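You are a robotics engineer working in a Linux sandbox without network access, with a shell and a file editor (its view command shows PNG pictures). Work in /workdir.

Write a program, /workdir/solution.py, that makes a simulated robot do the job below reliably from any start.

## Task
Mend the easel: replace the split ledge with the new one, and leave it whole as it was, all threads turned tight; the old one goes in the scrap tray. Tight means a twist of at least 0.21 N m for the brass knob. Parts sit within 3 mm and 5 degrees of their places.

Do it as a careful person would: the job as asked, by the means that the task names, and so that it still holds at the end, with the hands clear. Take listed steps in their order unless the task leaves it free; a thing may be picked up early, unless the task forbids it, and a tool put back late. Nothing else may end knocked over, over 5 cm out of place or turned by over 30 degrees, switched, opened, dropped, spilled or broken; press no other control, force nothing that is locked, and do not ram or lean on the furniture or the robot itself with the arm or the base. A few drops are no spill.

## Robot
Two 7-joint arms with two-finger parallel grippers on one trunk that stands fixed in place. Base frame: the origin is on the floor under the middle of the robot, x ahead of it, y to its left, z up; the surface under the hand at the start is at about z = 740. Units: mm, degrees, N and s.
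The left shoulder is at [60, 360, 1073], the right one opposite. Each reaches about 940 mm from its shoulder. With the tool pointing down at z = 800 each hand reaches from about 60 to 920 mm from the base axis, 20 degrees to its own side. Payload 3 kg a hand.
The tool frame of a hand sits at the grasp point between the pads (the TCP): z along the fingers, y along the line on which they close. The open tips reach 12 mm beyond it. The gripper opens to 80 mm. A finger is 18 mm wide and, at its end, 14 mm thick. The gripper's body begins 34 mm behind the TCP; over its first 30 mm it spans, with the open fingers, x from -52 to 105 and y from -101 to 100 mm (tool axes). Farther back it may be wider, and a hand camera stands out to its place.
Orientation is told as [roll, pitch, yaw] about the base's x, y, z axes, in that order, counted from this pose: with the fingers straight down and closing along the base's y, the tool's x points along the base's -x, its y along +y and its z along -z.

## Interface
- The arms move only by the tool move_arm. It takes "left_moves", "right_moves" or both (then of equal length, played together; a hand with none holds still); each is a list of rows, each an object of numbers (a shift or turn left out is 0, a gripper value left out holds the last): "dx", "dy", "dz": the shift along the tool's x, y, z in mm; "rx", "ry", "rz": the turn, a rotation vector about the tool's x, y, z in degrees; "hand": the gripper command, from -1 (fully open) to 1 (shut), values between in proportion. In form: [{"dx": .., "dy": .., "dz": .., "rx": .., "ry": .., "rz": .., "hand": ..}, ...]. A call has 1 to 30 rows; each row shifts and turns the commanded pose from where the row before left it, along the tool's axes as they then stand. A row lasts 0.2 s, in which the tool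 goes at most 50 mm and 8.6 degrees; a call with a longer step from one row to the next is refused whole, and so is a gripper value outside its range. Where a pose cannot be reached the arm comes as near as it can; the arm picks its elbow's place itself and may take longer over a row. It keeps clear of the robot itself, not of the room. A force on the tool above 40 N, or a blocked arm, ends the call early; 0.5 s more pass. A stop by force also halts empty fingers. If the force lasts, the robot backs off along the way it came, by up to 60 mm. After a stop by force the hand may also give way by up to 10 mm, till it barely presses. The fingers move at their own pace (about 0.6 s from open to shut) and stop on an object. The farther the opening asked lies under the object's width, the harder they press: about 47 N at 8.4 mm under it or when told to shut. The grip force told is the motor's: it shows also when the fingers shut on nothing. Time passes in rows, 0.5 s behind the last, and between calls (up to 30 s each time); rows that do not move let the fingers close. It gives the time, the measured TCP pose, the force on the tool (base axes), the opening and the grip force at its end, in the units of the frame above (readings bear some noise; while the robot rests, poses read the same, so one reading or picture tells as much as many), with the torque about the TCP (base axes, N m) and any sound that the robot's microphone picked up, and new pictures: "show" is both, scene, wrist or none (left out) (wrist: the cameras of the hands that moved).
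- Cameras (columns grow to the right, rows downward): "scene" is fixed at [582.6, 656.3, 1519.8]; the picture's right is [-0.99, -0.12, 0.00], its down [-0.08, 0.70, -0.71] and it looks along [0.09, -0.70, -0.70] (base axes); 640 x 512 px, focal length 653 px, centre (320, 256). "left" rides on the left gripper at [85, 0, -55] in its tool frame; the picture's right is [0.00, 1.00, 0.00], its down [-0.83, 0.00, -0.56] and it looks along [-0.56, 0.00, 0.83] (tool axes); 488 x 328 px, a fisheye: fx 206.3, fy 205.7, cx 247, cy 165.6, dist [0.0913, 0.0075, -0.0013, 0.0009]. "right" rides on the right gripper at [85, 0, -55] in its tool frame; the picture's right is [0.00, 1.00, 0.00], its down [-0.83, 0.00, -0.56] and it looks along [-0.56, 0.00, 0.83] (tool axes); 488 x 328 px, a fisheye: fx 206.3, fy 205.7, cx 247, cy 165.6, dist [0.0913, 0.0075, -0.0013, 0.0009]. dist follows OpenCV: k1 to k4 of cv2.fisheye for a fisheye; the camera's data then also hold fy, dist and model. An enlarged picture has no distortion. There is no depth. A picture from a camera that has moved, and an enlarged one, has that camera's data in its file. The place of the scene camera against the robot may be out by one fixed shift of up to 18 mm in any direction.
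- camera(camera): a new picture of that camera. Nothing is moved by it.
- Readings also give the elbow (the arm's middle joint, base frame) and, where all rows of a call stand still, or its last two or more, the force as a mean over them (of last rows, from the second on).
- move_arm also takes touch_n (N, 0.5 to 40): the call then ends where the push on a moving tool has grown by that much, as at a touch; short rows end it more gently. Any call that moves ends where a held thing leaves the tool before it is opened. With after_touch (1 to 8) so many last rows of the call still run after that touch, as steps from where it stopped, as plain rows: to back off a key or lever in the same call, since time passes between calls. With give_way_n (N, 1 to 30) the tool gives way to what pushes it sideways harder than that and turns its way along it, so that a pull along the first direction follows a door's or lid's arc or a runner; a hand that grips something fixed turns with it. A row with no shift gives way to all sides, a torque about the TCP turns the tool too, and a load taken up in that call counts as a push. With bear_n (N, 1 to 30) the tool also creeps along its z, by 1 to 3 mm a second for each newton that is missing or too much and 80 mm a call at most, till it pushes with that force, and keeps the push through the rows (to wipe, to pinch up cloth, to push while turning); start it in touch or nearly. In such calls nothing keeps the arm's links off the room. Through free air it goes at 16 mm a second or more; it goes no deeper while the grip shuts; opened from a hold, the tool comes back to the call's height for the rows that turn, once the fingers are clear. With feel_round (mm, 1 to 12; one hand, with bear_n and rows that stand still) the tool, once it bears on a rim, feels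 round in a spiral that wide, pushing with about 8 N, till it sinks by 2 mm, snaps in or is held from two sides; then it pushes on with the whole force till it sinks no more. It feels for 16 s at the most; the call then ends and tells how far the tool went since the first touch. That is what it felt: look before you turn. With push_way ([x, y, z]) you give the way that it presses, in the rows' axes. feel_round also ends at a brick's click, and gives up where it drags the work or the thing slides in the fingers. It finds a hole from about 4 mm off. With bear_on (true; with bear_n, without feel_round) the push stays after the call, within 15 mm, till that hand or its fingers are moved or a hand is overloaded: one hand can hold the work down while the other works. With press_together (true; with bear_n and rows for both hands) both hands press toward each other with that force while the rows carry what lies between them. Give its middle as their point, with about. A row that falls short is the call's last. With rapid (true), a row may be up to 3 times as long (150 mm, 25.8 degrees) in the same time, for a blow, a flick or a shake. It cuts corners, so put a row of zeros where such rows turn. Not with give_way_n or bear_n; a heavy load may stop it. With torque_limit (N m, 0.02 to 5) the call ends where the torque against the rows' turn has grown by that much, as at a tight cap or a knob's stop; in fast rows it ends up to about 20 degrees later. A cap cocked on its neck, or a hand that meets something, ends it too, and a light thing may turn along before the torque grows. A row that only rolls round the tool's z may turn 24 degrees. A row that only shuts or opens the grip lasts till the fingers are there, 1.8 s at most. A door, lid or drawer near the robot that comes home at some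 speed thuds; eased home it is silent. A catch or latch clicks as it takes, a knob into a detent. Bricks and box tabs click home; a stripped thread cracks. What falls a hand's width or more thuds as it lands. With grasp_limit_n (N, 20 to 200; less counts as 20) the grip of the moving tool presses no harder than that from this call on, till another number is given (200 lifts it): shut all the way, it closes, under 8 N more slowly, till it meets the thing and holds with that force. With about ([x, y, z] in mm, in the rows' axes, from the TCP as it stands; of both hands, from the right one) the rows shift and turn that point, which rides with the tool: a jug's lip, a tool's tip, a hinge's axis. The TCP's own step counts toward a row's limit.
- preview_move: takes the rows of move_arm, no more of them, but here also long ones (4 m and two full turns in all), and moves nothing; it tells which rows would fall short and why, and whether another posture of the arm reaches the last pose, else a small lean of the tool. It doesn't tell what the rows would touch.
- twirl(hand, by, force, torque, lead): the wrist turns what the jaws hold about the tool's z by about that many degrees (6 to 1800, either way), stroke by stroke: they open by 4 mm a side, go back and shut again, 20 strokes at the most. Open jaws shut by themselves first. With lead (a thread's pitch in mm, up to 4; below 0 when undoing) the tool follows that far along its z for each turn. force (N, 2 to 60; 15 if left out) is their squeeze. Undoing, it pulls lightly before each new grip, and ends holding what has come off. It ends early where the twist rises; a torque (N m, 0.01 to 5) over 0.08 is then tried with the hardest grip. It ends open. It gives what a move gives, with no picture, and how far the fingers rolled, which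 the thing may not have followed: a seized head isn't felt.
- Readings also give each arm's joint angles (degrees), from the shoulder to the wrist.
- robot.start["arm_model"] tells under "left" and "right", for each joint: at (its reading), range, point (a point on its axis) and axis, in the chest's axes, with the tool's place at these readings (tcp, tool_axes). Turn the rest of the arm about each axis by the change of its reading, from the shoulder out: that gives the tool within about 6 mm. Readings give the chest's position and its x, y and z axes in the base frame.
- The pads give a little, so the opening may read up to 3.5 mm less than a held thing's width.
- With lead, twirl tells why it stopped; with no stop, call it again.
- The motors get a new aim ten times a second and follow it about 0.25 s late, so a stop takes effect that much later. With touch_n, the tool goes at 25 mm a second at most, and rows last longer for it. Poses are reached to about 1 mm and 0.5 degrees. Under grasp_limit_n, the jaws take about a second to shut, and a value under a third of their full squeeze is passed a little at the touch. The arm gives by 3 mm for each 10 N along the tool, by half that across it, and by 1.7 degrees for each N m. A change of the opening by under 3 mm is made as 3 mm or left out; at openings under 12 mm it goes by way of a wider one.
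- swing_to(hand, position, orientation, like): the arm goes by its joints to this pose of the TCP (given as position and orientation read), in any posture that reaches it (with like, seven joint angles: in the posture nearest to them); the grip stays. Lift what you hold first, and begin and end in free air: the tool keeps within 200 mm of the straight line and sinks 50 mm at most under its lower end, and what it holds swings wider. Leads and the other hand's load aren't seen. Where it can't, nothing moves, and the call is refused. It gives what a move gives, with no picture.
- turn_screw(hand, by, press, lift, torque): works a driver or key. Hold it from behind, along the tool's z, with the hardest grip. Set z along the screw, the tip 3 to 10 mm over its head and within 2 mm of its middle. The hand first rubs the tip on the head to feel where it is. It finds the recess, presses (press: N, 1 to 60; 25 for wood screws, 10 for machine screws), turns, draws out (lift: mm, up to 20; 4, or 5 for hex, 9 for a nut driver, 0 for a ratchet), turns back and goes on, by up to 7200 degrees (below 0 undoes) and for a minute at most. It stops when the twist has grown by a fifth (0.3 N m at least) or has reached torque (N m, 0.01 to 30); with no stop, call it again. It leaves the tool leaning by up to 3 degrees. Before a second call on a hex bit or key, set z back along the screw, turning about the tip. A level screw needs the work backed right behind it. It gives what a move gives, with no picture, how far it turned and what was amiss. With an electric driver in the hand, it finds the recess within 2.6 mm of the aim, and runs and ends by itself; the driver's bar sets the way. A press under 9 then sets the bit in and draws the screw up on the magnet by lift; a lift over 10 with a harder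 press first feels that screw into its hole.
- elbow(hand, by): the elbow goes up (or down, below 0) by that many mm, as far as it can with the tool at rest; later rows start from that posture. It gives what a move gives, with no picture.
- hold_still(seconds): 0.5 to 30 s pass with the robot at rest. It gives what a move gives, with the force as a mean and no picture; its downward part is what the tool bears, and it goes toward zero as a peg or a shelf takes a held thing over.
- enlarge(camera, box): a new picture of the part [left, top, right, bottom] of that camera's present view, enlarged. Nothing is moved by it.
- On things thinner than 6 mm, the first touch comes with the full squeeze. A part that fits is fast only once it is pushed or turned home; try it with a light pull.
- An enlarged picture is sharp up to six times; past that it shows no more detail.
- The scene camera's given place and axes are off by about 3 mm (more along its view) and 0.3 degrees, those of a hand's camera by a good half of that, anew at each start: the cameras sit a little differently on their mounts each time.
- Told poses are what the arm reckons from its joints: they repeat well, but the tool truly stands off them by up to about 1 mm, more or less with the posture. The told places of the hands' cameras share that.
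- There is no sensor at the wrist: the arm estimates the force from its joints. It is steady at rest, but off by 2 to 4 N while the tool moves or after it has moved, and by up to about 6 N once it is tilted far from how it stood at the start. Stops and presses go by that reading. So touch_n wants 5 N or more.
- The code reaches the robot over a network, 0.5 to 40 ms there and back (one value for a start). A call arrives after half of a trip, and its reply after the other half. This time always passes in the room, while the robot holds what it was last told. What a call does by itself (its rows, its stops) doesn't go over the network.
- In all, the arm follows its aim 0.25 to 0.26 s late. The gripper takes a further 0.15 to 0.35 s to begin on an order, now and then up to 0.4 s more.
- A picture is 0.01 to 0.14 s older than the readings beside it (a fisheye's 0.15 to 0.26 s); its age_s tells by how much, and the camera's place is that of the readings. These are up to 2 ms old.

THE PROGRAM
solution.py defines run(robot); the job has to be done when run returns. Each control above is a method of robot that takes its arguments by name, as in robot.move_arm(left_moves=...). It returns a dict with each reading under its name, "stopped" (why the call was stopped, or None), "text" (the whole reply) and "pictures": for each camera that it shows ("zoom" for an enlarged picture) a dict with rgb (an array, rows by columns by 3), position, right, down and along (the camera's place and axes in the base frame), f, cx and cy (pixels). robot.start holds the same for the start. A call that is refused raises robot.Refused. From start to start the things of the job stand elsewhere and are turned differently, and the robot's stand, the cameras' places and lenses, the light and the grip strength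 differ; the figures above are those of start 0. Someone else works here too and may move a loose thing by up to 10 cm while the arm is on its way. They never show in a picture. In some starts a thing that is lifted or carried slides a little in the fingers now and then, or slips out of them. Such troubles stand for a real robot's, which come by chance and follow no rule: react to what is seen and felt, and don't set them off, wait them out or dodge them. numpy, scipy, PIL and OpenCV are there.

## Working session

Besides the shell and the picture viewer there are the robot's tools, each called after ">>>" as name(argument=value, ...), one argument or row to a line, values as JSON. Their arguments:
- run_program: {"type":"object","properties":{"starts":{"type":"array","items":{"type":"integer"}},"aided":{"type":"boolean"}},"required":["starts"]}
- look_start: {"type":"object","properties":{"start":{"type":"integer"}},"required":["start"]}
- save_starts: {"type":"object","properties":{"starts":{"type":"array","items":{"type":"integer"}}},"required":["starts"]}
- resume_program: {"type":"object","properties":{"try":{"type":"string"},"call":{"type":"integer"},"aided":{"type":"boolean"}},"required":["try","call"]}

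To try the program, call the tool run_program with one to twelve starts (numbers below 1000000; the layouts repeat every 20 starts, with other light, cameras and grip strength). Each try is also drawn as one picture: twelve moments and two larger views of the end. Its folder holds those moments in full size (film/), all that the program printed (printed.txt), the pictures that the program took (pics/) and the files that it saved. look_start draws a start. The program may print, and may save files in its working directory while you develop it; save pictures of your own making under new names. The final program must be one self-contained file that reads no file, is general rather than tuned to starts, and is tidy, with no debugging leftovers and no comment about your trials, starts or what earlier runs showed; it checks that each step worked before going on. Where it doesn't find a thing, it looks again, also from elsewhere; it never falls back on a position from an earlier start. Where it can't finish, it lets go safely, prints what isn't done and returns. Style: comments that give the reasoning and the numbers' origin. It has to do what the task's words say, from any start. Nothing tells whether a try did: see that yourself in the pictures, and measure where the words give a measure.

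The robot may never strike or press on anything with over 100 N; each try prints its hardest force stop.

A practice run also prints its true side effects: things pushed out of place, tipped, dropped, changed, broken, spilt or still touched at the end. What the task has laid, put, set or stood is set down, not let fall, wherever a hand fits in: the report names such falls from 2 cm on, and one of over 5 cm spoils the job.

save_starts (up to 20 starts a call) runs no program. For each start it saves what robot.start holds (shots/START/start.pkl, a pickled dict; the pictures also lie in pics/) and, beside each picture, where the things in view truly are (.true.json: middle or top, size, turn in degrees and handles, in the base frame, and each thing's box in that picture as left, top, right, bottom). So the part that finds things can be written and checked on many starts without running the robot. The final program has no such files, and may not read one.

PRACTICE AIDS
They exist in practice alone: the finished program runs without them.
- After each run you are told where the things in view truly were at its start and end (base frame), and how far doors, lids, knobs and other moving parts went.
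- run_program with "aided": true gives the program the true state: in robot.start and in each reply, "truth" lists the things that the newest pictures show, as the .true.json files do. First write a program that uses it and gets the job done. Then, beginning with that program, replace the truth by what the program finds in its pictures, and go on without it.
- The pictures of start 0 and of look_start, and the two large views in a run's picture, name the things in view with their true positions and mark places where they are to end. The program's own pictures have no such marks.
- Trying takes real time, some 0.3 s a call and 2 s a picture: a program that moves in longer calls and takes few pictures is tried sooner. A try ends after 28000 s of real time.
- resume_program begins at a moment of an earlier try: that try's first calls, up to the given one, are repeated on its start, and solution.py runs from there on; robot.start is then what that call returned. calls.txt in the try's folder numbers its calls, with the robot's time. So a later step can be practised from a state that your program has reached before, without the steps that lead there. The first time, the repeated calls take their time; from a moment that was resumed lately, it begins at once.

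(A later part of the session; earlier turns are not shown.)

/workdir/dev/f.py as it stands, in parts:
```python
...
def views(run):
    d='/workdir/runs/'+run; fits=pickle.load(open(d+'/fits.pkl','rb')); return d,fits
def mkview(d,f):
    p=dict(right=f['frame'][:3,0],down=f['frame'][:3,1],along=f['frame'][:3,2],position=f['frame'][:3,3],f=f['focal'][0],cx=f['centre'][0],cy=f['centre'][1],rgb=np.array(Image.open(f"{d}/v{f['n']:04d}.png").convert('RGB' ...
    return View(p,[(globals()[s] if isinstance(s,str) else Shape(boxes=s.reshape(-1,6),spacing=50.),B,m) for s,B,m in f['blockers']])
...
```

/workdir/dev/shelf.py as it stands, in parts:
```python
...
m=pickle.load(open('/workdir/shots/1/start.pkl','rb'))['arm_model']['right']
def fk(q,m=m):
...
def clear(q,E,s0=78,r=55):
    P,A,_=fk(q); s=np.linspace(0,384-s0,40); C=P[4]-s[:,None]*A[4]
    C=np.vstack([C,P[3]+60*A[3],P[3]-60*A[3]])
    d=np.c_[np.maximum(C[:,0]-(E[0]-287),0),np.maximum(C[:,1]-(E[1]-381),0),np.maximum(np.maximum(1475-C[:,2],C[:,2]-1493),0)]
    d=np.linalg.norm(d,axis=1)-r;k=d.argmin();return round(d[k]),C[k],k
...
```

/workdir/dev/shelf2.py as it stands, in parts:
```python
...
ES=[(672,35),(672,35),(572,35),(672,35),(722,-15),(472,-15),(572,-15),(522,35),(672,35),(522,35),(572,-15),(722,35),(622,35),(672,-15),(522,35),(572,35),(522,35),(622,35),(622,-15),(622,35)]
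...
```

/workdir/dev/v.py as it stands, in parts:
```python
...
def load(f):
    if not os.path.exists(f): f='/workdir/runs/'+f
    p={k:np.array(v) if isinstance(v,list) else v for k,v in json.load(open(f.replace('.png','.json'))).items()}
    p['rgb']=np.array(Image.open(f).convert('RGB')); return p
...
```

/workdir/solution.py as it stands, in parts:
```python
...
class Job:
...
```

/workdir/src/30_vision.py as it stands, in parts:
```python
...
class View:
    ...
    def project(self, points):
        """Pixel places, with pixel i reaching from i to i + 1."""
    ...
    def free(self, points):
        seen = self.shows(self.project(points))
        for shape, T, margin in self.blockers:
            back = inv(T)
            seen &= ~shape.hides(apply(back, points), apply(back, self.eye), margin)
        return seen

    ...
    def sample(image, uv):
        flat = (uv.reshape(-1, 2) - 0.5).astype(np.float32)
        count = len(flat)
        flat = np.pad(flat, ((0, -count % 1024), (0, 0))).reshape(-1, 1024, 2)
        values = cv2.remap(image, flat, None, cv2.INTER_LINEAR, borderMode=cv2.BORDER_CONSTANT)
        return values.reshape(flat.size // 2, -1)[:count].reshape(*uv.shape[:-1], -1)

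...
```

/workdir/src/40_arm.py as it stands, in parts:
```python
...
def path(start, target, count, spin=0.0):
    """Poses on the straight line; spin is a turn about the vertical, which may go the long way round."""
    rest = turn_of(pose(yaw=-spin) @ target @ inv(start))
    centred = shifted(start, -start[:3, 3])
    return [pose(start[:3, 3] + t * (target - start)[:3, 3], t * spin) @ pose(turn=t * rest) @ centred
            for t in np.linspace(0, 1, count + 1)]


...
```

View /workdir/dev/m.png

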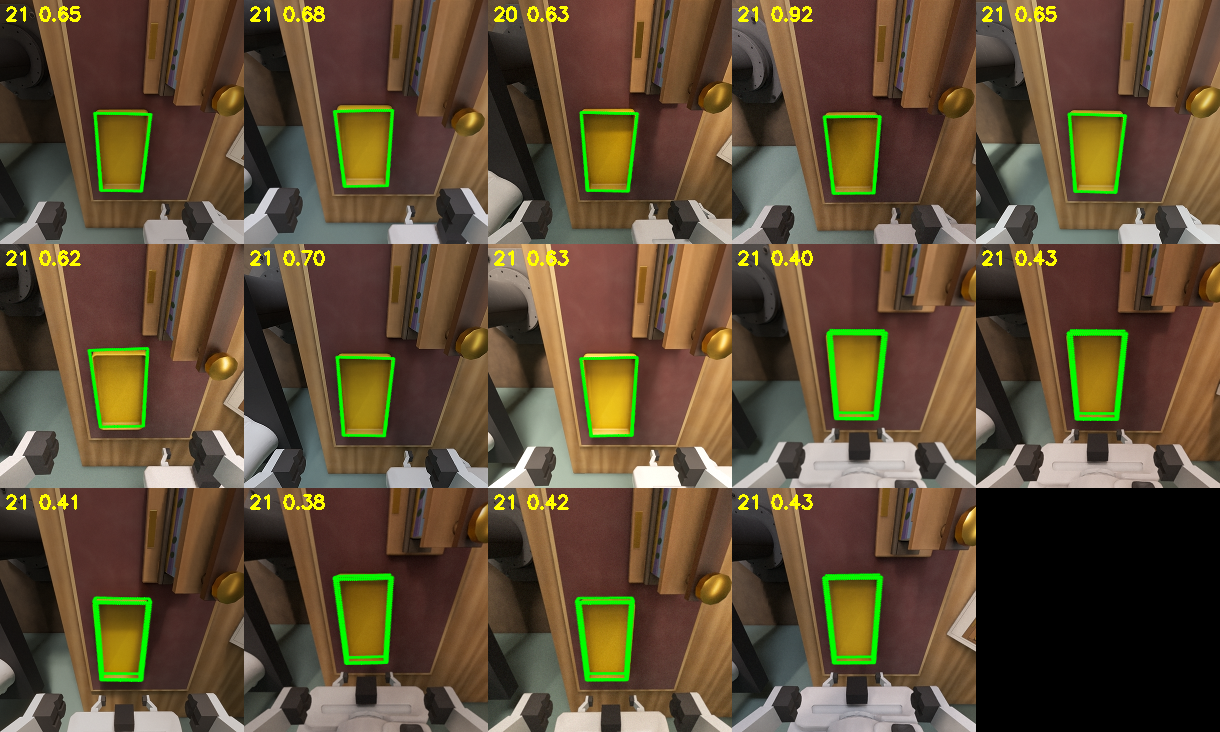

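```bash
cd /workdir/dev && cat > b8.py <<'EOF'
from f import *
import glob,re
EY=[(672,35),(672,35),(572,35),(672,35),(722,-15),(472,-15),(572,-15),(522,35),(672,35),(522,35),(572,-15),(722,35),(622,35),(672,-15),(522,35),(572,35),(522,35),(622,35),(622,-15),(622,35)]
def tint(view,P):
    r,g,b=np.log(view.sample(cv2.blur(view.rgb,(3,3)),view.project(P))+20.0).T
    return np.c_[r-g,g-b]
for d in sorted(glob.glob('/workdir/runs/02[14]_*'))+sorted(glob.glob('/workdir/runs/01[678]_*')):
    run=os.path.basename(d)
    if not os.path.exists(d+'/fits.pkl'): continue
    k=int(run.split('start')[1]); d,fits=views(run); c=np.array([*EY[k%20],749.])+(-105,-235,0)
    ns=sorted({f['n'] for f in fits if f['model'][0][0] in('TRAY','TRAY_RIM')})
    for n in {ns[0],*[m for m in ns if m>200][:1]} if ns else []:
        f=next(f for f in fits if f['n']==n); v=mkview(d,f)
        P=np.array([(x,y,26) for x in range(-54,55,4) for y in range(-108,109,4)])+c; P=P[v.free(P)]
        Q=np.array([(x,y,0) for x in range(-250,250,4) for y in range(-250,250,4) if abs(x)>100 or abs(y)>160])+c; Q=Q[v.free(Q)]
        if len(P)<10: continue
        a,b=tint(v,P),tint(v,Q)
        print(run,n,'tray g-b',np.percentile(a[:,1],[1,10,50]),'r-g',np.percentile(a[:,0],[50]),'others',np.percentile(b[:,1],[20,90,99]),'| diff', np.percentile(a[:,1]-a[:,0],[1,10,50]),np.percentile(b[:,1]-b[:,0],[20,90,99]))
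EOF
python3 b8.py
```

```text
021_start1 331 tray g-b [0.82 0.9  0.98] r-g [0.31] others [0.1  0.38 0.43] | diff [0.48 0.57 0.68] [-0.29  0.08  0.13]
021_start1 21 tray g-b [0.78 1.01 1.26] r-g [0.24] others [0.06 0.37 0.41] | diff [0.55 0.76 1.02] [-0.3   0.15  0.17]
021_start10 325 tray g-b [0.58 0.81 0.99] r-g [0.26] others [0.07 0.37 0.4 ] | diff [0.33 0.53 0.73] [-0.27  0.12  0.15]
021_start10 21 tray g-b [0.73 0.86 1.37] r-g [0.23] others [0.07 0.39 0.42] | diff [0.5  0.65 1.12] [-0.28  0.15  0.18]
021_start15 338 tray g-b [0.67 0.82 0.93] r-g [0.29] others [0.07 0.34 0.4 ] | diff [0.38 0.52 0.64] [-0.29  0.06  0.11]
021_start15 21 tray g-b [0.78 0.98 1.27] r-g [0.29] others [0.07 0.38 0.42] | diff [0.5  0.7  0.98] [-0.32  0.13  0.15]
021_start18 338 tray g-b [0.7  0.87 0.96] r-g [0.25] others [0.12 0.39 0.44] | diff [0.44 0.61 0.72] [-0.23  0.14  0.19]
021_start18 21 tray g-b [0.86 1.06 1.37] r-g [0.26] others [0.11 0.42 0.46] | diff [0.62 0.8  1.11] [-0.25  0.19  0.21]
021_start19 325 tray g-b [0.73 0.8  0.86] r-g [0.27] others [0.05 0.32 0.37] | diff [0.44 0.53 0.6 ] [-0.31  0.06  0.11]
021_start19 21 tray g-b [0.73 0.95 1.2 ] r-g [0.24] others [0.01 0.33 0.37] | diff [0.5  0.71 0.96] [-0.32  0.12  0.14]
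021_start2 21 tray g-b [0.76 0.95 1.22] r-g [0.29] others [0.08 0.4  0.46] | diff [0.48 0.66 0.93] [-0.32  0.13  0.15]
021_start2 335 tray g-b [0.52 0.85 0.95] r-g [0.26] others [0.09 0.35 0.4 ] | diff [0.27 0.57 0.69] [-0.28  0.1   0.15]
024_start11 328 tray g-b [0.57 0.82 0.9 ] r-g [0.22] others [0.06 0.34 0.4 ] | diff [0.37 0.59 0.68] [-0.27  0.11  0.14]
024_start11 21 tray g-b [0.73 0.96 1.3 ] r-g [0.26] others [0.04 0.36 0.4 ] | diff [0.5  0.71 1.04] [-0.31  0.12  0.14]
024_start12 321 tray g-b [0.77 0.86 0.94] r-g [0.2] others [0.06 0.34 0.38] | diff [0.54 0.65 0.75] [-0.26  0.12  0.16]
024_start12 21 tray g-b [0.75 0.97 1.25] r-g [0.2] others [0.05 0.37 0.4 ] | diff [0.58 0.77 1.04] [-0.27  0.17  0.19]
024_start13 21 tray g-b [0.78 1.02 1.34] r-g [0.24] others [0.07 0.39 0.43] | diff [0.56 0.77 1.1 ] [-0.24  0.16  0.18]
024_start13 334 tray g-b [0.6  0.91 1.  ] r-g [0.23] others [0.08 0.35 0.39] | diff [0.39 0.66 0.78] [-0.25  0.12  0.16]
024_start16 332 tray g-b [0.76 0.85 0.93] r-g [0.21] others [0.04 0.32 0.37] | diff [0.56 0.63 0.73] [-0.24  0.11  0.15]
024_start16 21 tray g-b [0.72 0.92 1.25] r-g [0.2] others [0.   0.34 0.37] | diff [0.54 0.73 1.05] [-0.26  0.15  0.17]
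024_start17 317 tray g-b [0.59 0.99 1.09] r-g [0.21] others [0.11 0.39 0.43] | diff [0.47 0.75 0.89] [-0.25  0.15  0.18]
024_start17 21 tray g-b [0.66 1.   1.43] r-g [0.23] others [0.1  0.43 0.46] | diff [0.52 0.75 1.2 ] [-0.27  0.18  0.2 ]
024_start3 321 tray g-b [0.65 0.9  0.98] r-g [0.3] others [0.09 0.38 0.42] | diff [0.36 0.57 0.68] [-0.31  0.07  0.11]
024_start3 21 tray g-b [0.74 0.9  1.14] r-g [0.25] others [0.06 0.37 0.4 ] | diff [0.52 0.65 0.89] [-0.29  0.14  0.15]
024_start6 329 tray g-b [0.53 0.85 0.94] r-g [0.23] others [0.04 0.31 0.35] | diff [0.32 0.59 0.72] [-0.28  0.08  0.12]
024_start6 21 tray g-b [0.7  0.94 1.24] r-g [0.23] others [0.   0.34 0.37] | diff [0.51 0.72 1.01] [-0.27  0.13  0.15]
024_start9 20 tray g-b [0.78 1.01 1.45] r-g [0.26] others [0.08 0.41 0.46] | diff [0.55 0.76 1.18] [-0.26  0.17  0.2 ]
024_start9 324 tray g-b [0.6  0.93 1.04] r-g [0.26] others [0.08 0.37 0.43] | diff [0.36 0.65 0.78] [-0.25  0.11  0.17]
016_start0 338 tray g-b [0.6  0.86 0.96] r-g [0.24] others [0.08 0.37 0.41] | diff [0.35 0.6  0.71] [-0.27  0.13  0.16]
016_start14 324 tray g-b [0.65 0.97 1.11] r-g [0.26] others [0.11 0.4  0.48] | diff [0.4  0.7  0.85] [-0.25  0.15  0.21]
016_start4 315 tray g-b [0.67 0.84 0.91] r-g [0.22] others [0.01 0.31 0.35] | diff [0.43 0.6  0.7 ] [-0.29  0.1   0.14]
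016_start5 343 tray g-b [0.58 0.81 0.88] r-g [0.24] others [0.05 0.38 0.46] | diff [0.35 0.56 0.64] [-0.29  0.15  0.19]
016_start7 321 tray g-b [0.69 0.88 0.95] r-g [0.23] others [0.05 0.34 0.38] | diff [0.46 0.64 0.73] [-0.26  0.12  0.16]
```

```bash
cd /workdir && tail -5 runs/024_start16/calls.txt | cut -c1-300; cat dev/x_elbow.py dev/x_shelf.py; cat dev/fk.py | head -40; ls runs/024_start16/film
```

```text
366 667.3 s enlarge
367 683.7 s move_arm
368 683.7 s enlarge
369 691.5 s move_arm
370 693.1 s move_arm
def run(robot):
    job = Job(robot); arm = job.right
    c = [t for t in (robot.start['truth']['things'] if isinstance(robot.start['truth'], dict) else robot.start['truth']) if t['name'] == 'crown bar'][0]
    E = c['centre']
    job.home = job.easel = pose((E[0], E[1], BOARD_Z)); job.new.place = LOST
    def say(n): print(n, E[0], E[1], arm.read('position').round().tolist(), arm.read('joint angles').tolist(), arm.read('elbow').round().tolist())
    def at(x, y, z, yaw=90): arm.move(job.home @ pose((x, y, z), yaw) @ DOWN, arm.spin_to(job.home @ pose((x, y, z), yaw) @ DOWN)); say(f'at{x},{y},{z},{yaw}')
    job.left.move(pose((*job.left.pose[:1, 3], 380, job.left.pose[2, 3])) @ DOWN)
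    say('start')
    arm.rise(min(1020 - arm.pose[2, 3], 0)); say('down')
    job.rest(arm); say('rest')
    for k in 0, 1:
        job.go(arm, job.home @ pose((0, 0, 270), 90) @ DOWN); say('easel')
        at(0, 0, 270, 180); at(0, 0, 270, 0); at(-20, -8, 245)
        if k:
            q = arm.read('joint angles'); q[0], q[2] = q[0] + q[2] - 35, 35
            arm.call('swing_to', hand='right', position=arm.read('position').tolist(), orientation=arm.read('orientation').tolist(), like=q.tolist()); say('swung')
        at(-100, -180, 245); at(-100, -180, 140); at(-100, -235, 140); at(-100, -300, 140)
def run(robot):
    job = Job(robot); arm = job.right; left = job.left
    job.home = job.easel = pose((572, 35, BOARD_Z)); job.new.place = LOST
    arm.rise(-100)
    arm.move(job.home @ pose((60, -300, 140), 0) @ DOWN)
    print(arm.read('joint angles').tolist(), arm.read('elbow'))
    for at, z in ((560, 60, 1250), (-0.4, -1, 0)), ((330, 20, 1300), (-0.1, -1, -0.2)), ((600, 0, 1480), (-0.6, -1, -0.5)):
        z = np.array(z) / norm(z); x = np.array([0, 0, -1.]); x = x - z * (x @ z); x /= norm(x)
        R = np.c_[x, np.cross(z, x), z] @ DOWN[:3, :3]
        try:
            robot.swing_to(hand='left', position=list(at), orientation=Rotation.from_matrix(R).as_euler('xyz', degrees=True).tolist())
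        except robot.Refused as e: print(e); continue
        robot.hold_still(seconds=0.5)
        robot.enlarge(camera='left', box=[104, 20, 390, 306])
import pickle,numpy as np
from scipy.spatial.transform import Rotation as Rot
np.set_printoptions(precision=0,suppress=True,linewidth=150)
def fk(m,q):
    R=np.eye(3);t=np.zeros(3);pts=[]
    for i in range(7):
        p=np.array(m['point'][i]);a=np.array(m['axis'][i]);a=a/np.linalg.norm(a)
        pts.append(R@p+t)
        r=Rot.from_rotvec(a*np.radians(q[i]-m['at'][i])).as_matrix()
        t=R@(p-r@p)+t;R=R@r
    pts.append(R@np.array(m['tcp'])+t)
    return np.array(pts)+[0,0,1073],R@np.array(m['tool_axes']).T
if __name__=='__main__':
    m=pickle.load(open('shots/1/start.pkl','rb'))['arm_model']['right']
    for q in ([-2.0,-34.1,18.6,138.9,10.7,74.3,-27.3],[0.4,-24.4,9.9,144.1,5.1,60.0,-83.2],[-7.5,-7.3,16.3,128.1,2.9,58.8,-83.0],[-15.9,-30.4,16.8,142.6,9.5,67.0,-79.2],[-9.4,-28.3,9.5,145.9,5.2,62.2,-93.4],[-9.7,-8.9,17.7,129.6,3.0,58.5,-83.5],[-5.5,-40.2,12.2,143.0,8.3,76.7,1.8]):
        P,R=fk(m,q);print(P[3],P[4],P[6],P[7])
00_0s.png
01_30s.png
02_74s.png
03_99s.png
04_126s.png
05_167s.png
06_234s.png
07_292s.png
08_364s.png
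09_450s.png
10_625s.png
11_693s.png
```

View /workdir/runs/024_start16/film.png

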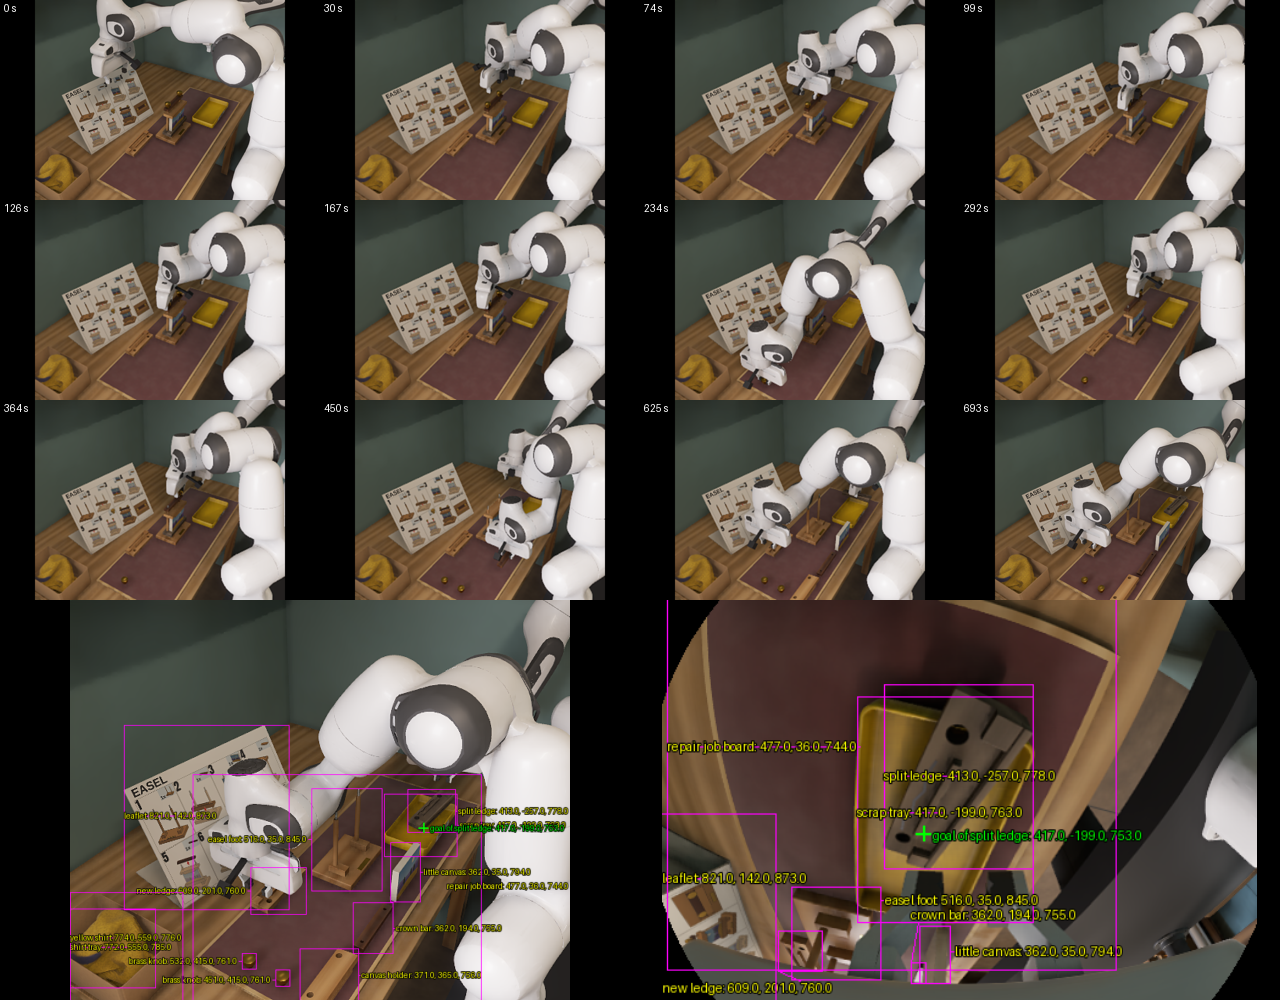

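```bash
cd /workdir && cat > dev/x_el2.py <<'EOF'
def run(robot):
    job = Job.__new__(Job); rd = dict(robot.start)
    def say(n, r): print(n, r['right_position'], r['right_orientation'], r['right_joint angles'], r['right_elbow'], (r.get('stopped') or '')[:80])
    say('start', rd)
    for by in -40, -40, -40:
        try: say('elbow', robot.elbow(hand='right', by=by))
        except robot.Refused as e: print(e)
    for k in range(4):
        say('up', robot.move_arm(right_moves=[{'dz': -15}, {'dz': -15}, {}]))
    for by in -40, -40, -40:
        try: say('elbow', robot.elbow(hand='right', by=by))
        except robot.Refused as e: print(e)
EOF
cat src/*.py dev/x_el2.py > solution.py
```

```text
(no output)
```

>>> resume_program(
  try="024_start16",
  call=367,
)

```text
start 16: the program ran to its end; ended at 699 s after 10 calls; force stops 0; side effects: easel split was dropped, not set down; picture: runs/025_start16/film.png
truly, at the start (base frame, mm): new ledge middle [609.0, 200.0, 760.0], turned 90.0 degrees; little canvas middle [503.0, 35.0, 844.0], turned -90.0 degrees; canvas holder middle [511.0, 35.0, 892.0], turned -90.0 degrees; crown bar middle [522.0, 35.0, 927.0], turned -90.0 degrees; brass knob middle [522.0, 90.0, 945.0], turned -90.0 degrees; brass knob middle [522.0, -20.0, 945.0], turned -90.0 degrees; split ledge middle [511.0, 35.0, 796.0], turned -90.0 degrees; easel scrap top [417.0, -200.0, 753.0], turned -90.0 degrees; scrap tray middle [417.0, -200.0, 763.0], turned -90.0 degrees; leaflet middle [821.0, 142.0, 873.0], turned -100.0 degrees; easel foot middle [517.0, 35.0, 845.0], turned -90.0 degrees
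truly, at the end (base frame, mm): new ledge middle [609.0, 201.0, 760.0], turned 90.0 degrees; little canvas middle [362.0, 35.0, 794.0], turned -90.0 degrees; canvas holder middle [371.0, 365.0, 756.0], turned -90.0 degrees; crown bar middle [362.0, 194.0, 755.0], turned -90.0 degrees; brass knob middle [532.0, 415.0, 761.0], turned 171.0 degrees; brass knob middle [451.0, 415.0, 761.0], turned -7.0 degrees; split ledge middle [413.0, -257.0, 778.0], turned -101.0 degrees; easel scrap top [417.0, -199.0, 753.0], turned -90.0 degrees; scrap tray middle [417.0, -199.0, 763.0], turned -90.0 degrees; leaflet middle [821.0, 142.0, 873.0], turned -100.0 degrees; easel foot middle [516.0, 35.0, 845.0], turned -89.0 degrees; shirt tray middle [772.0, 555.0, 785.0], turned -90.0 degrees; yellow shirt middle [774.0, 559.0, 776.0], its own corners (two of the hem, then the upper outer ends) [[669.0, 544.0, 746.0], [758.0, 519.0, 746.0], [843.0, 498.0, 752.0], [703.0, 615.0, 745.0]], the middle of its top edge [875.0, 609.0, 752.0], 21% lying open; repair job board middle [477.0, 36.0, 744.0], turned -90.0 degrees
start [397.7, -279.1, 846.5] [-0.3, -0.1, 79.7] [-102.7, 8.6, 109.5, 164.9, -25.3, 19.3, -48.7] [131.0, -397.1, 1389.8] 
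elbow [398.7, -280.8, 846.0] [-0.5, 0.1, 79.8] [-91.4, 17.3, 93.5, 162.8, -45.8, 24.7, -34.5] [139.9, -451.1, 1376.1] stopped (right hand): the arm was blocked (forearm on something outside); the co
elbow [398.6, -281.6, 845.5] [-0.6, 0.4, 79.9] [-92.1, 15.2, 94.9, 163.2, -43.0, 23.4, -36.5] [138.9, -439.1, 1379.9] stopped (right hand): the arm was blocked (forearm on something outside); the co
elbow [398.4, -281.6, 845.1] [-0.8, 0.6, 79.9] [-90.8, 17.3, 92.8, 162.7, -47.3, 24.8, -33.5] [141.0, -450.9, 1376.2] stopped (right hand): the arm was blocked (forearm on something outside); the co
up [397.8, -280.4, 847.0] [-0.8, 1.0, 80.4] [-93.1, 15.4, 96.5, 163.2, -43.7, 24.2, -35.9] [137.9, -439.1, 1380.0] stopped in row 2 (right hand): the arm was blocked (forearm on something outside
up [397.5, -280.1, 855.3] [-1.0, 1.0, 80.7] [-99.8, 15.9, 103.8, 163.6, -41.8, 25.4, -37.5] [127.0, -439.9, 1382.1] stopped in row 2 (right hand): the arm was blocked (forearm on something outside
up [397.1, -279.4, 862.2] [-1.1, 1.1, 81.0] [-104.9, 16.6, 109.4, 163.9, -40.5, 26.6, -38.6] [119.1, -441.7, 1384.0] stopped in row 2 (right hand): the arm was blocked (forearm on something outside
up [396.6, -278.7, 869.1] [-1.2, 1.2, 81.3] [-109.4, 17.2, 114.6, 164.2, -39.0, 27.8, -39.8] [110.9, -442.1, 1385.0] stopped in row 2 (right hand): the arm was blocked (forearm on something outside
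elbow [396.6, -280.0, 868.7] [-1.2, 1.5, 81.2] [-109.0, 17.3, 114.1, 164.1, -39.6, 28.1, -39.3] [111.0, -443.2, 1384.8] stopped (right hand): the arm was blocked (forearm on something outside); the co
elbow [396.3, -280.6, 868.4] [-1.2, 1.7, 81.3] [-109.2, 17.1, 114.3, 164.0, -39.6, 28.2, -39.3] [111.0, -442.1, 1385.1] stopped (right hand): the arm was blocked (forearm on something outside); the co
elbow [396.3, -281.1, 868.2] [-1.2, 2.0, 81.3] [-109.0, 17.1, 114.1, 164.0, -40.0, 28.5, -39.0] [111.0, -442.1, 1385.1] stopped (right hand): the arm was blocked (forearm on something outside); the co
```

```bash
cd /workdir && cat dev/shelf3.py; ls runs/019_start2/pics runs/020_start*/pics; cat runs/020_start2/printed.txt | cut -c1-200
```

```text
from shelf2 import *
def trial(s,rx,q3,oz,first=1020,ry=-300):
    E=ES[s];q=np.array(pickle.load(open(f'/workdir/shots/{s}/start.pkl','rb'))['right_joint angles']);a=fk(q)[0][7];W=[clear(q,E)[0]]
    def go(x,y,z,y0=90,y1=90):
        nonlocal q
        q,w=move(q,(E[0]+x,E[1]+y,749+z),y0,y1,E,8);W.append(w)
    q,w=move(q,(a[0],a[1],first),0,0,E,6);W.append(w)
    go(rx,ry,226,0,90);go(rx,ry,140);go(rx,ry,226);go(0,0,270)
    if q3 is not None: like=q.copy();like[0]+=q[2]-q3;like[2]=q3;q=swing(q,like)
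    go(-20,-8,241);go(-100,-220,oz);go(-100,-235,30);go(-100,-235,100);go(rx,ry,140)
    return W
for rx,q3,oz in (-100,None,150),(-100,None,200),(-100,None,230):
    R=np.array([trial(s,rx,q3,oz) for s in range(20)]);print(rx,q3,oz,R.min(0),R.argmin(0))
runs/019_start2/pics:
000_left.json
000_left.png
000_right.json
000_right.png
000_scene.json
000_scene.png
006_zoom.json
006_zoom.png
009_zoom.json
009_zoom.png

runs/020_start11/pics:
000_left.json
000_left.png
000_right.json
000_right.png
000_scene.json
000_scene.png
006_zoom.json
006_zoom.png
008_zoom.json
008_zoom.png
011_zoom.json
011_zoom.png
014_zoom.json
014_zoom.png
028_zoom.json
028_zoom.png
029_zoom.json
029_zoom.png
032_zoom.json
032_zoom.png
034_zoom.json
034_zoom.png
036_zoom.json
036_zoom.png
039_zoom.json
039_zoom.png
041_zoom.json
041_zoom.png
046_zoom.json
046_zoom.png
050_zoom.json
050_zoom.png
056_zoom.json
056_zoom.png
059_zoom.json
059_zoom.png
069_zoom.json
069_zoom.png
077_zoom.json
077_zoom.png
084_zoom.json
084_zoom.png
092_zoom.json
092_zoom.png
100_zoom.json
100_zoom.png
105_zoom.json
105_zoom.png
108_zoom.json
108_zoom.png
114_zoom.json
114_zoom.png
118_zoom.json
118_zoom.png
126_zoom.json
126_zoom.png
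133_zoom.json
133_zoom.png
140_zoom.json
140_zoom.png
146_zoom.json
146_zoom.png
154_zoom.json
154_zoom.png
159_zoom.json
159_zoom.png
162_zoom.json
162_zoom.png
168_zoom.json
168_zoom.png
172_zoom.json
172_zoom.png
180_zoom.json
180_zoom.png

runs/020_start2/pics:
000_left.json
000_left.png
000_right.json
000_right.png
000_scene.json
000_scene.png
006_zoom.json
006_zoom.png
008_zoom.json
008_zoom.png
011_zoom.json
011_zoom.png
014_zoom.json
014_zoom.png
028_zoom.json
028_zoom.png
029_zoom.json
029_zoom.png
030_zoom.json
030_zoom.png
033_zoom.json
033_zoom.png
034_zoom.json
034_zoom.png
035_zoom.json
035_zoom.png
038_zoom.json
038_zoom.png
039_zoom.json
039_zoom.png
042_zoom.json
042_zoom.png
045_zoom.json
045_zoom.png
047_zoom.json
047_zoom.png
049_zoom.json
049_zoom.png
052_zoom.json
052_zoom.png
056_zoom.json
056_zoom.png
062_zoom.json
062_zoom.png
066_zoom.json
066_zoom.png
076_zoom.json
076_zoom.png
084_zoom.json
084_zoom.png
091_zoom.json
091_zoom.png
099_zoom.json
099_zoom.png
107_zoom.json
107_zoom.png
113_zoom.json
113_zoom.png
116_zoom.json
116_zoom.png
122_zoom.json
122_zoom.png
127_zoom.json
127_zoom.png
134_zoom.json
134_zoom.png
141_zoom.json
141_zoom.png
148_zoom.json
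148_zoom.png
155_zoom.json
155_zoom.png

runs/020_start5/pics:
000_left.json
000_left.png
000_right.json
000_right.png
000_scene.json
000_scene.png
006_zoom.json
006_zoom.png
008_zoom.json
008_zoom.png
011_zoom.json
011_zoom.png
014_zoom.json
014_zoom.png
028_zoom.json
028_zoom.png
029_zoom.json
029_zoom.png
030_zoom.json
030_zoom.png
034_zoom.json
034_zoom.png
035_zoom.json
035_zoom.png
036_zoom.json
036_zoom.png
039_zoom.json
039_zoom.png
040_zoom.json
040_zoom.png
043_zoom.json
043_zoom.png
045_zoom.json
045_zoom.png
047_zoom.json
047_zoom.png
050_zoom.json
050_zoom.png
054_zoom.json
054_zoom.png
058_zoom.json
058_zoom.png
064_zoom.json
064_zoom.png
068_zoom.json
068_zoom.png
078_zoom.json
078_zoom.png
086_zoom.json
086_zoom.png
093_zoom.json
093_zoom.png
100_zoom.json
100_zoom.png
108_zoom.json
108_zoom.png
114_zoom.json
114_zoom.png
117_zoom.json
117_zoom.png
123_zoom.json
123_zoom.png
126_zoom.json
126_zoom.png
133_zoom.json
133_zoom.png
140_zoom.json
140_zoom.png
147_zoom.json
147_zoom.png
154_zoom.json
154_zoom.png
162_zoom.json
162_zoom.png
tray [ 466.87 -202.81  749.5 ] [ 0.    0.   -0.09]
left knob v85 h 2.4 rise 0.0 6.2 F 2.1 -5.8 -13.8 crown [2.93 2.63 1.84] share 0.66 true [574.0, 36.0, 931.0]
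Trying again: the left knob was no longer where it had been seen.
left knob v127 h 4.6 rise 0.1 6.4 F -0.4 -5.9 -12.1 crown [3.39 2.48 1.27] share 0.59 true [576.0, 44.0, 931.0]
Trying again: the left arm stopped: stopped in row 3 (left hand): the force on the tool passed its limit at 40 N (the readings are from after the stop); the commanded pose is now the measured one.
Trying again: the left arm stopped: stopped in row 3 (left hand): the force on the tool passed its limit at 56 N (the readings are from after the stop); the commanded pose is now the measured one.
Trying again: the left arm stopped: stopped in row 3 (left hand): the force on the tool passed its limit at 57 N (the readings are from after the stop); the commanded pose is now the measured one.
Trying again: the left arm stopped: stopped in row 3 (left hand): the force on the tool passed its limit at 42 N (the readings are from after the stop); the commanded pose is now the measured one.
real 304 cpu 42 calls 135
Traceback (most recent call last):
  File "solution.py", line 1412, in run
    try: _run0(robot)
         ~~~~~^^^^^^^
  File "solution.py", line 1355, in run
    Job(robot).do()
    ~~~~~~~~~~~~~^^
  File "solution.py", line 1451, in do
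    for k in self.knobs: self.persist(self.take_off, k)
                         ~~~~~~~~~~~~^^^^^^^^^^^^^^^^^^
  File "solution.py", line 1320, in persist
    return step(*parts)
  File "solution.py", line 1398, in _wrapped
    _S['ret'] = None; _S['ret'] = ret = f(self, *a, **k); return ret
                                        ~^^^^^^^^^^^^^^^
  File "solution.py", line 1208, in take_off
    self.park(arm)
    ~~~~~~~~~^^^^^
  File "solution.py", line 1398, in _wrapped
    _S['ret'] = None; _S['ret'] = ret = f(self, *a, **k); return ret
                                        ~^^^^^^^^^^^^^^^
  File "solution.py", line 1112, in park
    self.set_down(arm, spot)
    ~~~~~~~~~~~~~^^^^^^^^^^^
  File "solution.py", line 1089, in set_down
    self.go(arm, T @ inv(part.in_hand))
    ~~~~~~~^^^^^^^^^^^^^^^^^^^^^^^^^^^^
  File "solution.py", line 759, in go
    arm.travel(target, self.obstacles())
    ~~~~~~~~~~^^^^^^^^^^^^^^^^^^^^^^^^^^
  File "solution.py", line 615, in travel
    self.move(at_height(target, max(over, end)), spin)
    ~~~~~~~~~^^^^^^^^^^^^^^^^^^^^^^^^^^^^^^^^^^^^^^^^^
  File "solution.py", line 544, in move
    touched = self.play(rows + [{}], **options)
  File "solution.py", line 529, in play
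    raise Setback(f"the {part.name} slipped out of the fingers")
<run_path>.Setback: the left knob slipped out of the fingers
```

```bash
cd /workdir && cat dev/shelf.py dev/shelf2.py; python3 -c "
from PIL import Image
a=Image.open('runs/019_start2/pics/006_zoom.png');b=Image.open('runs/019_start2/pics/009_zoom.png')
o=Image.new('RGB',(a.width+b.width,a.height));o.paste(a,(0,0));o.paste(b,(a.width,0));o.save('dev/m.png')"; cat runs/019_start2/pics/006_zoom.json runs/019_start2/pics/009_zoom.json
```

```text
import pickle,numpy as np,sys
from scipy.spatial.transform import Rotation as Rot
from scipy.optimize import least_squares
np.set_printoptions(precision=0,suppress=True,linewidth=170)
m=pickle.load(open('/workdir/shots/1/start.pkl','rb'))['arm_model']['right']
def fk(q,m=m):
    R=np.eye(3);t=np.zeros(3);pts=[];ax=[]
    for i in range(7):
        p=np.array(m['point'][i]);a=np.array(m['axis'][i]);a=a/np.linalg.norm(a)
        pts.append(R@p+t);ax.append(R@a)
        r=Rot.from_rotvec(a*np.radians(q[i]-m['at'][i])).as_matrix()
        t=R@(p-r@p)+t;R=R@r
    pts.append(R@np.array(m['tcp'])+t)
    return np.array(pts)+[0,0,1073],np.array(ax),R@np.array(m['tool_axes']).T
def clear(q,E,s0=78,r=55):
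    P,A,_=fk(q); s=np.linspace(0,384-s0,40); C=P[4]-s[:,None]*A[4]
    C=np.vstack([C,P[3]+60*A[3],P[3]-60*A[3]])
    d=np.c_[np.maximum(C[:,0]-(E[0]-287),0),np.maximum(C[:,1]-(E[1]-381),0),np.maximum(np.maximum(1475-C[:,2],C[:,2]-1493),0)]
    d=np.linalg.norm(d,axis=1)-r;k=d.argmin();return round(d[k]),C[k],k
def ik(at,q1,q0=None):
    def f(x):
        P,A,R=fk([q1,*x,0]);return np.r_[P[7]-at,100*R[:2,2]]
    b=np.degrees(np.arctan2(at[1]+360,at[0]-60))
    r=least_squares(f,q0 or [0,b-q1,120,0,60]);return [q1,*r.x,0]
if __name__=='__main__':
    for q in ([-2.0,-34.1,18.6,138.9,10.7,74.3,-27.3],[0.4,-24.4,9.9,144.1,5.1,60.0,-83.2],[-15.9,-30.4,16.8,142.6,9.5,67.0,-79.2],[-9.4,-28.3,9.5,145.9,5.2,62.2,-93.4],[-7.5,-7.3,16.3,128.1,2.9,58.8,-83.0],[-9.7,-8.9,17.7,129.6,3.0,58.5,-83.5]):
        print(clear(q,(672,35)))
    print('start 2');
    for q1 in (10,20,30,40,50,60): print(q1,clear(ik((477,-172,1042),q1),(572,35)))
    for s in range(20):
        d=pickle.load(open(f'/workdir/shots/{s}/start.pkl','rb'))
        E=[(672,35),(672,35),(572,35),(672,35),(722,-15),(472,-15),(572,-15),(522,35),(672,35),(522,35),(572,-15),(722,35),(622,35),(672,-15),(522,35),(572,35),(522,35),(622,35),(622,-15),(622,35)][s]
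        print(s,clear(d['right_joint angles'],E),end='; ')
    print()
    for ex in (472,522,572,672,722):
        for dy,z in ((-220,1049),(-220,950),(-220,870),(-235,780),(-300,889),(-140,990),(0,1020)):
            at=(ex-100,35+dy,z);print(ex,dy,z,[(q1,clear(ik(at,q1),(ex,35))[0]) for q1 in (-40,-20,0,20,40,60)])
from shelf import *
DOWN=np.diag([-1.,1,-1])
def goal(yaw): return Rot.from_euler('z',yaw,degrees=True).as_matrix()@DOWN
def step(q,at,R):
    for _ in range(4):
        P,A,Rq=fk(q); J=np.vstack([np.cross(A,P[7]-P[:7]).T,300*A.T])
        e=np.r_[at-P[7],300*Rot.from_matrix(R@Rq.T).as_rotvec()]
        q=q+np.degrees(np.linalg.pinv(J)@e)
    return q
def move(q,at,yaw0,yaw,E,n=14):
    a=fk(q)[0][7];worst=1e9
    for t in np.linspace(0,1,n)[1:]:
        q=step(q,a+t*(np.array(at)-a),goal(yaw0+t*(yaw-yaw0)));worst=min(worst,clear(q,E)[0])
    return q,worst
def swing(q,like):
    P,A,R=fk(q);at=P[7]
    for _ in range(60):
        P,A,Rq=fk(q); J=np.vstack([np.cross(A,P[7]-P[:7]).T,300*A.T]);n=np.linalg.svd(J)[2][-1]
        q=step(q+n*np.clip(n@(like-q),-4,4),at,R)
    return q
ES=[(672,35),(672,35),(572,35),(672,35),(722,-15),(472,-15),(572,-15),(522,35),(672,35),(522,35),(572,-15),(722,35),(622,35),(672,-15),(522,35),(572,35),(522,35),(622,35),(622,-15),(622,35)]
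if __name__=='__main__':
    print('unblocked',clear([42.0,-8.4,-14.3,140.2,-2.3,48.1,-60.6],(572,35)),clear([34.3,-1.5,-21.4,152.2,-1.6,29.1,-75.8],(572,35)))
    q=np.array([48.0,17.7,-10.6,106.9,3.5,55.4,-54.5]); print('check',move(q,(472,-144,994),90,90,(572,35)),'blocked',move(q,(477,-172,1042),90,90,(572,35)))
    for s in range(20):
        E=ES[s];q0=np.array(pickle.load(open(f'/workdir/shots/{s}/start.pkl','rb'))['right_joint angles']);out=[]
        a=fk(q0)[0][7]
        q0,w1=move(q0,(a[0],a[1],1020),0,0,E);q0,w2=move(q0,(E[0]-100,E[1]-300,1020),0,90,E);q0,w3=move(q0,(E[0]-100,E[1]-300,889),90,90,E)
        q0,w4=move(q0,(E[0]-100,E[1]-300,975),90,90,E);q0,w5=move(q0,(E[0],E[1],1020),90,90,E)
        for q3 in (None,25,-60,-90):
            q=q0.copy()
            if q3 is not None: like=q.copy();like[0]+=q[2]-q3;like[2]=q3;q=swing(q,like)
            qs=q.copy();W=[]
            for x,y,z in (-20,-8,245),(-100,-180,245),(-100,-180,140),(-100,-235,30),(-100,-300,140):
                q,w=move(q,(E[0]+x,E[1]+y,749+z),90,90,E);W.append(w)
            out.append(f'{q3}: {min(W)} {qs[:3]}->{q[:3]}')
        print(s,E,'first',w1,w2,w3,w4,w5,'|',' | '.join(out))
{"position": [581.7, 111.4, 1164.2], "right": [0.9278, -0.373, -0.0042], "down": [0.2141, 0.5233, 0.8248], "along": [-0.3055, -0.7661, 0.5654], "f": 267.7, "cx": 243.8, "cy": 249.7, "age_s": 0.219}{"position": [337.9, 90.8, 1227.7], "right": [0.9951, -0.0993, -0.0007], "down": [0.0393, 0.3882, 0.9207], "along": [-0.0912, -0.9162, 0.3901], "f": 267.7, "cx": 243.8, "cy": 249.7, "age_s": 0.213}
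```

View /workdir/dev/m.png

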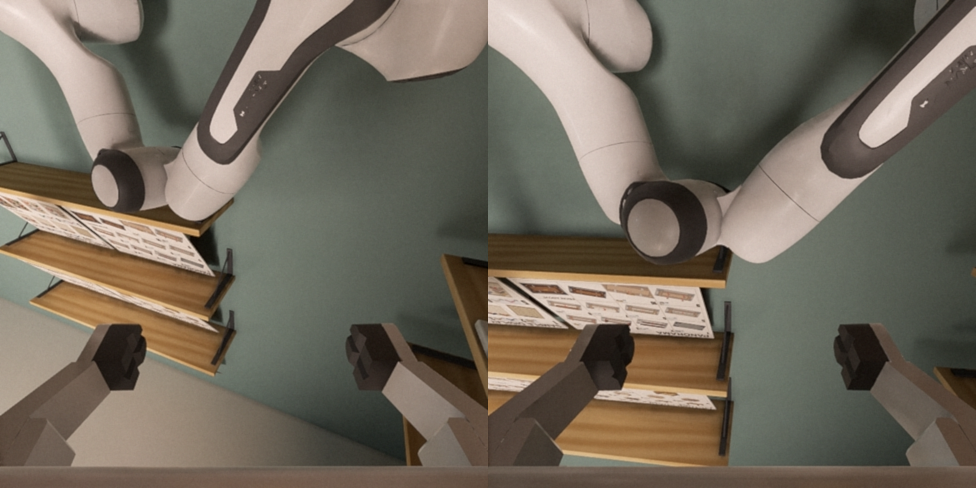

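```bash
cd /workdir/dev && cat > shelf4.py <<'EOF'
from shelf2 import *
for q in ([-102.7, 8.6, 109.5, 164.9, -25.3, 19.3, -48.7],[-91.4, 17.3, 93.5, 162.8, -45.8, 24.7, -34.5],[-92.1, 15.2, 94.9, 163.2, -43.0, 23.4, -36.5],[-99.8, 15.9, 103.8, 163.6, -41.8, 25.4, -37.5],[-109.4, 17.2, 114.6, 164.2, -39.0, 27.8, -39.8]):
    P,A,R=fk(q);print(clear(q,(522,35)),P[3],P[4],P[5],P[7],A[3])
print(m['range'])
for s in range(20):
    d=pickle.load(open(f'/workdir/shots/{s}/start.pkl','rb')); print(s,ES[s],d['right_joint angles'],d['right_elbow'])
EOF
python3 shelf4.py
```

```text
(22, array([ 124., -338., 1398.]), np.int64(40)) [ 131. -397. 1390.] [ 321. -325. 1053.] [ 321. -325. 1053.] [ 398. -280.  847.] [-0.  1.  0.]
(26, array([ 138., -394., 1394.]), np.int64(40)) [ 140. -451. 1376.] [ 335. -343. 1053.] [ 335. -343. 1053.] [ 399. -281.  846.] [-0.  1.  0.]
(25, array([ 136., -381., 1395.]), np.int64(40)) [ 139. -439. 1380.] [ 332. -340. 1052.] [ 332. -340. 1052.] [ 398. -282.  845.] [-0.  1.  0.]
(22, array([ 123., -383., 1398.]), np.int64(40)) [ 127. -440. 1382.] [ 330. -336. 1063.] [ 330. -336. 1063.] [ 398. -280.  856.] [-0.  1.  0.]
(19, array([ 104., -385., 1401.]), np.int64(40)) [ 111. -442. 1385.] [ 327. -332. 1076.] [ 327. -332. 1076.] [ 396. -278.  869.] [-0.  1.  0.]
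[[-164.0, 164.0], [-99.0, 99.0], [-164.0, 164.0], [6.0, 174.0], [-164.0, 164.0], [-33.0, 179.0], [-209.0, 119.0]]
0 (672, 35) [-20.9, -28.9, 36.8, 120.3, 16.9, 83.9, 10.5] [-11.1, -279.9, 1382.1]
1 (672, 35) [-1.5, -31.8, 29.6, 127.9, 15.3, 80.8, 21.7] [-44.9, -316.0, 1379.0]
2 (572, 35) [38.9, 4.3, -26.6, 105.1, 2.0, 71.0, 11.6] [159.1, -328.0, 1383.0]
3 (672, 35) [-18.5, -24.5, 40.8, 127.2, 16.5, 72.5, 14.5] [7.0, -284.9, 1386.0]
4 (722, -15) [-4.3, -14.9, 22.0, 121.7, 5.8, 72.2, 15.2] [55.0, -328.9, 1398.1]
5 (472, -15) [-4.6, -24.6, 16.8, 122.2, 7.0, 81.5, 9.8] [2.2, -331.0, 1393.0]
6 (572, -15) [9.0, 6.8, 4.9, 92.4, -0.6, 80.8, 13.9] [175.9, -333.9, 1376.9]
7 (522, 35) [12.2, 10.7, 5.5, 83.3, -1.0, 86.0, 17.7] [195.0, -323.1, 1368.0]
8 (672, 35) [-20.2, -27.3, 37.7, 119.3, 16.4, 83.2, 12.3] [-4.1, -283.0, 1384.1]
9 (522, 35) [-6.6, -31.8, 36.2, 131.8, 18.7, 75.6, 20.4] [-44.1, -299.1, 1377.0]
10 (572, -15) [22.9, -12.5, -5.4, 124.5, -1.3, 68.0, 18.1] [74.0, -363.0, 1399.0]
11 (722, 35) [-22.7, -31.9, 39.6, 132.8, 20.5, 73.8, 6.4] [-23.9, -268.0, 1375.2]
12 (622, 35) [-21.2, -29.1, 37.5, 121.9, 17.4, 82.4, 10.2] [-12.0, -277.7, 1381.1]
13 (672, -15) [-8.9, -17.5, 21.7, 124.0, 6.7, 72.4, 9.8] [43.0, -325.9, 1397.0]
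14 (522, 35) [10.9, 7.6, 3.3, 95.6, -0.5, 76.8, 14.3] [179.9, -331.9, 1375.1]
15 (572, 35) [25.5, 6.7, -10.0, 92.7, 1.2, 80.6, 15.3] [172.1, -322.0, 1377.0]
16 (522, 35) [-16.9, -31.1, 33.6, 133.1, 17.3, 74.3, 8.0] [-27.2, -286.1, 1378.9]
17 (622, 35) [-13.9, -29.4, 30.1, 124.7, 14.4, 81.6, 10.7] [-20.0, -296.9, 1383.1]
18 (622, -15) [14.6, -27.7, 5.9, 135.7, 3.0, 71.9, 19.0] [-14.0, -371.0, 1391.0]
19 (622, 35) [9.1, 9.7, 4.9, 97.2, -0.8, 73.1, 14.1] [191.0, -331.9, 1370.9]
```

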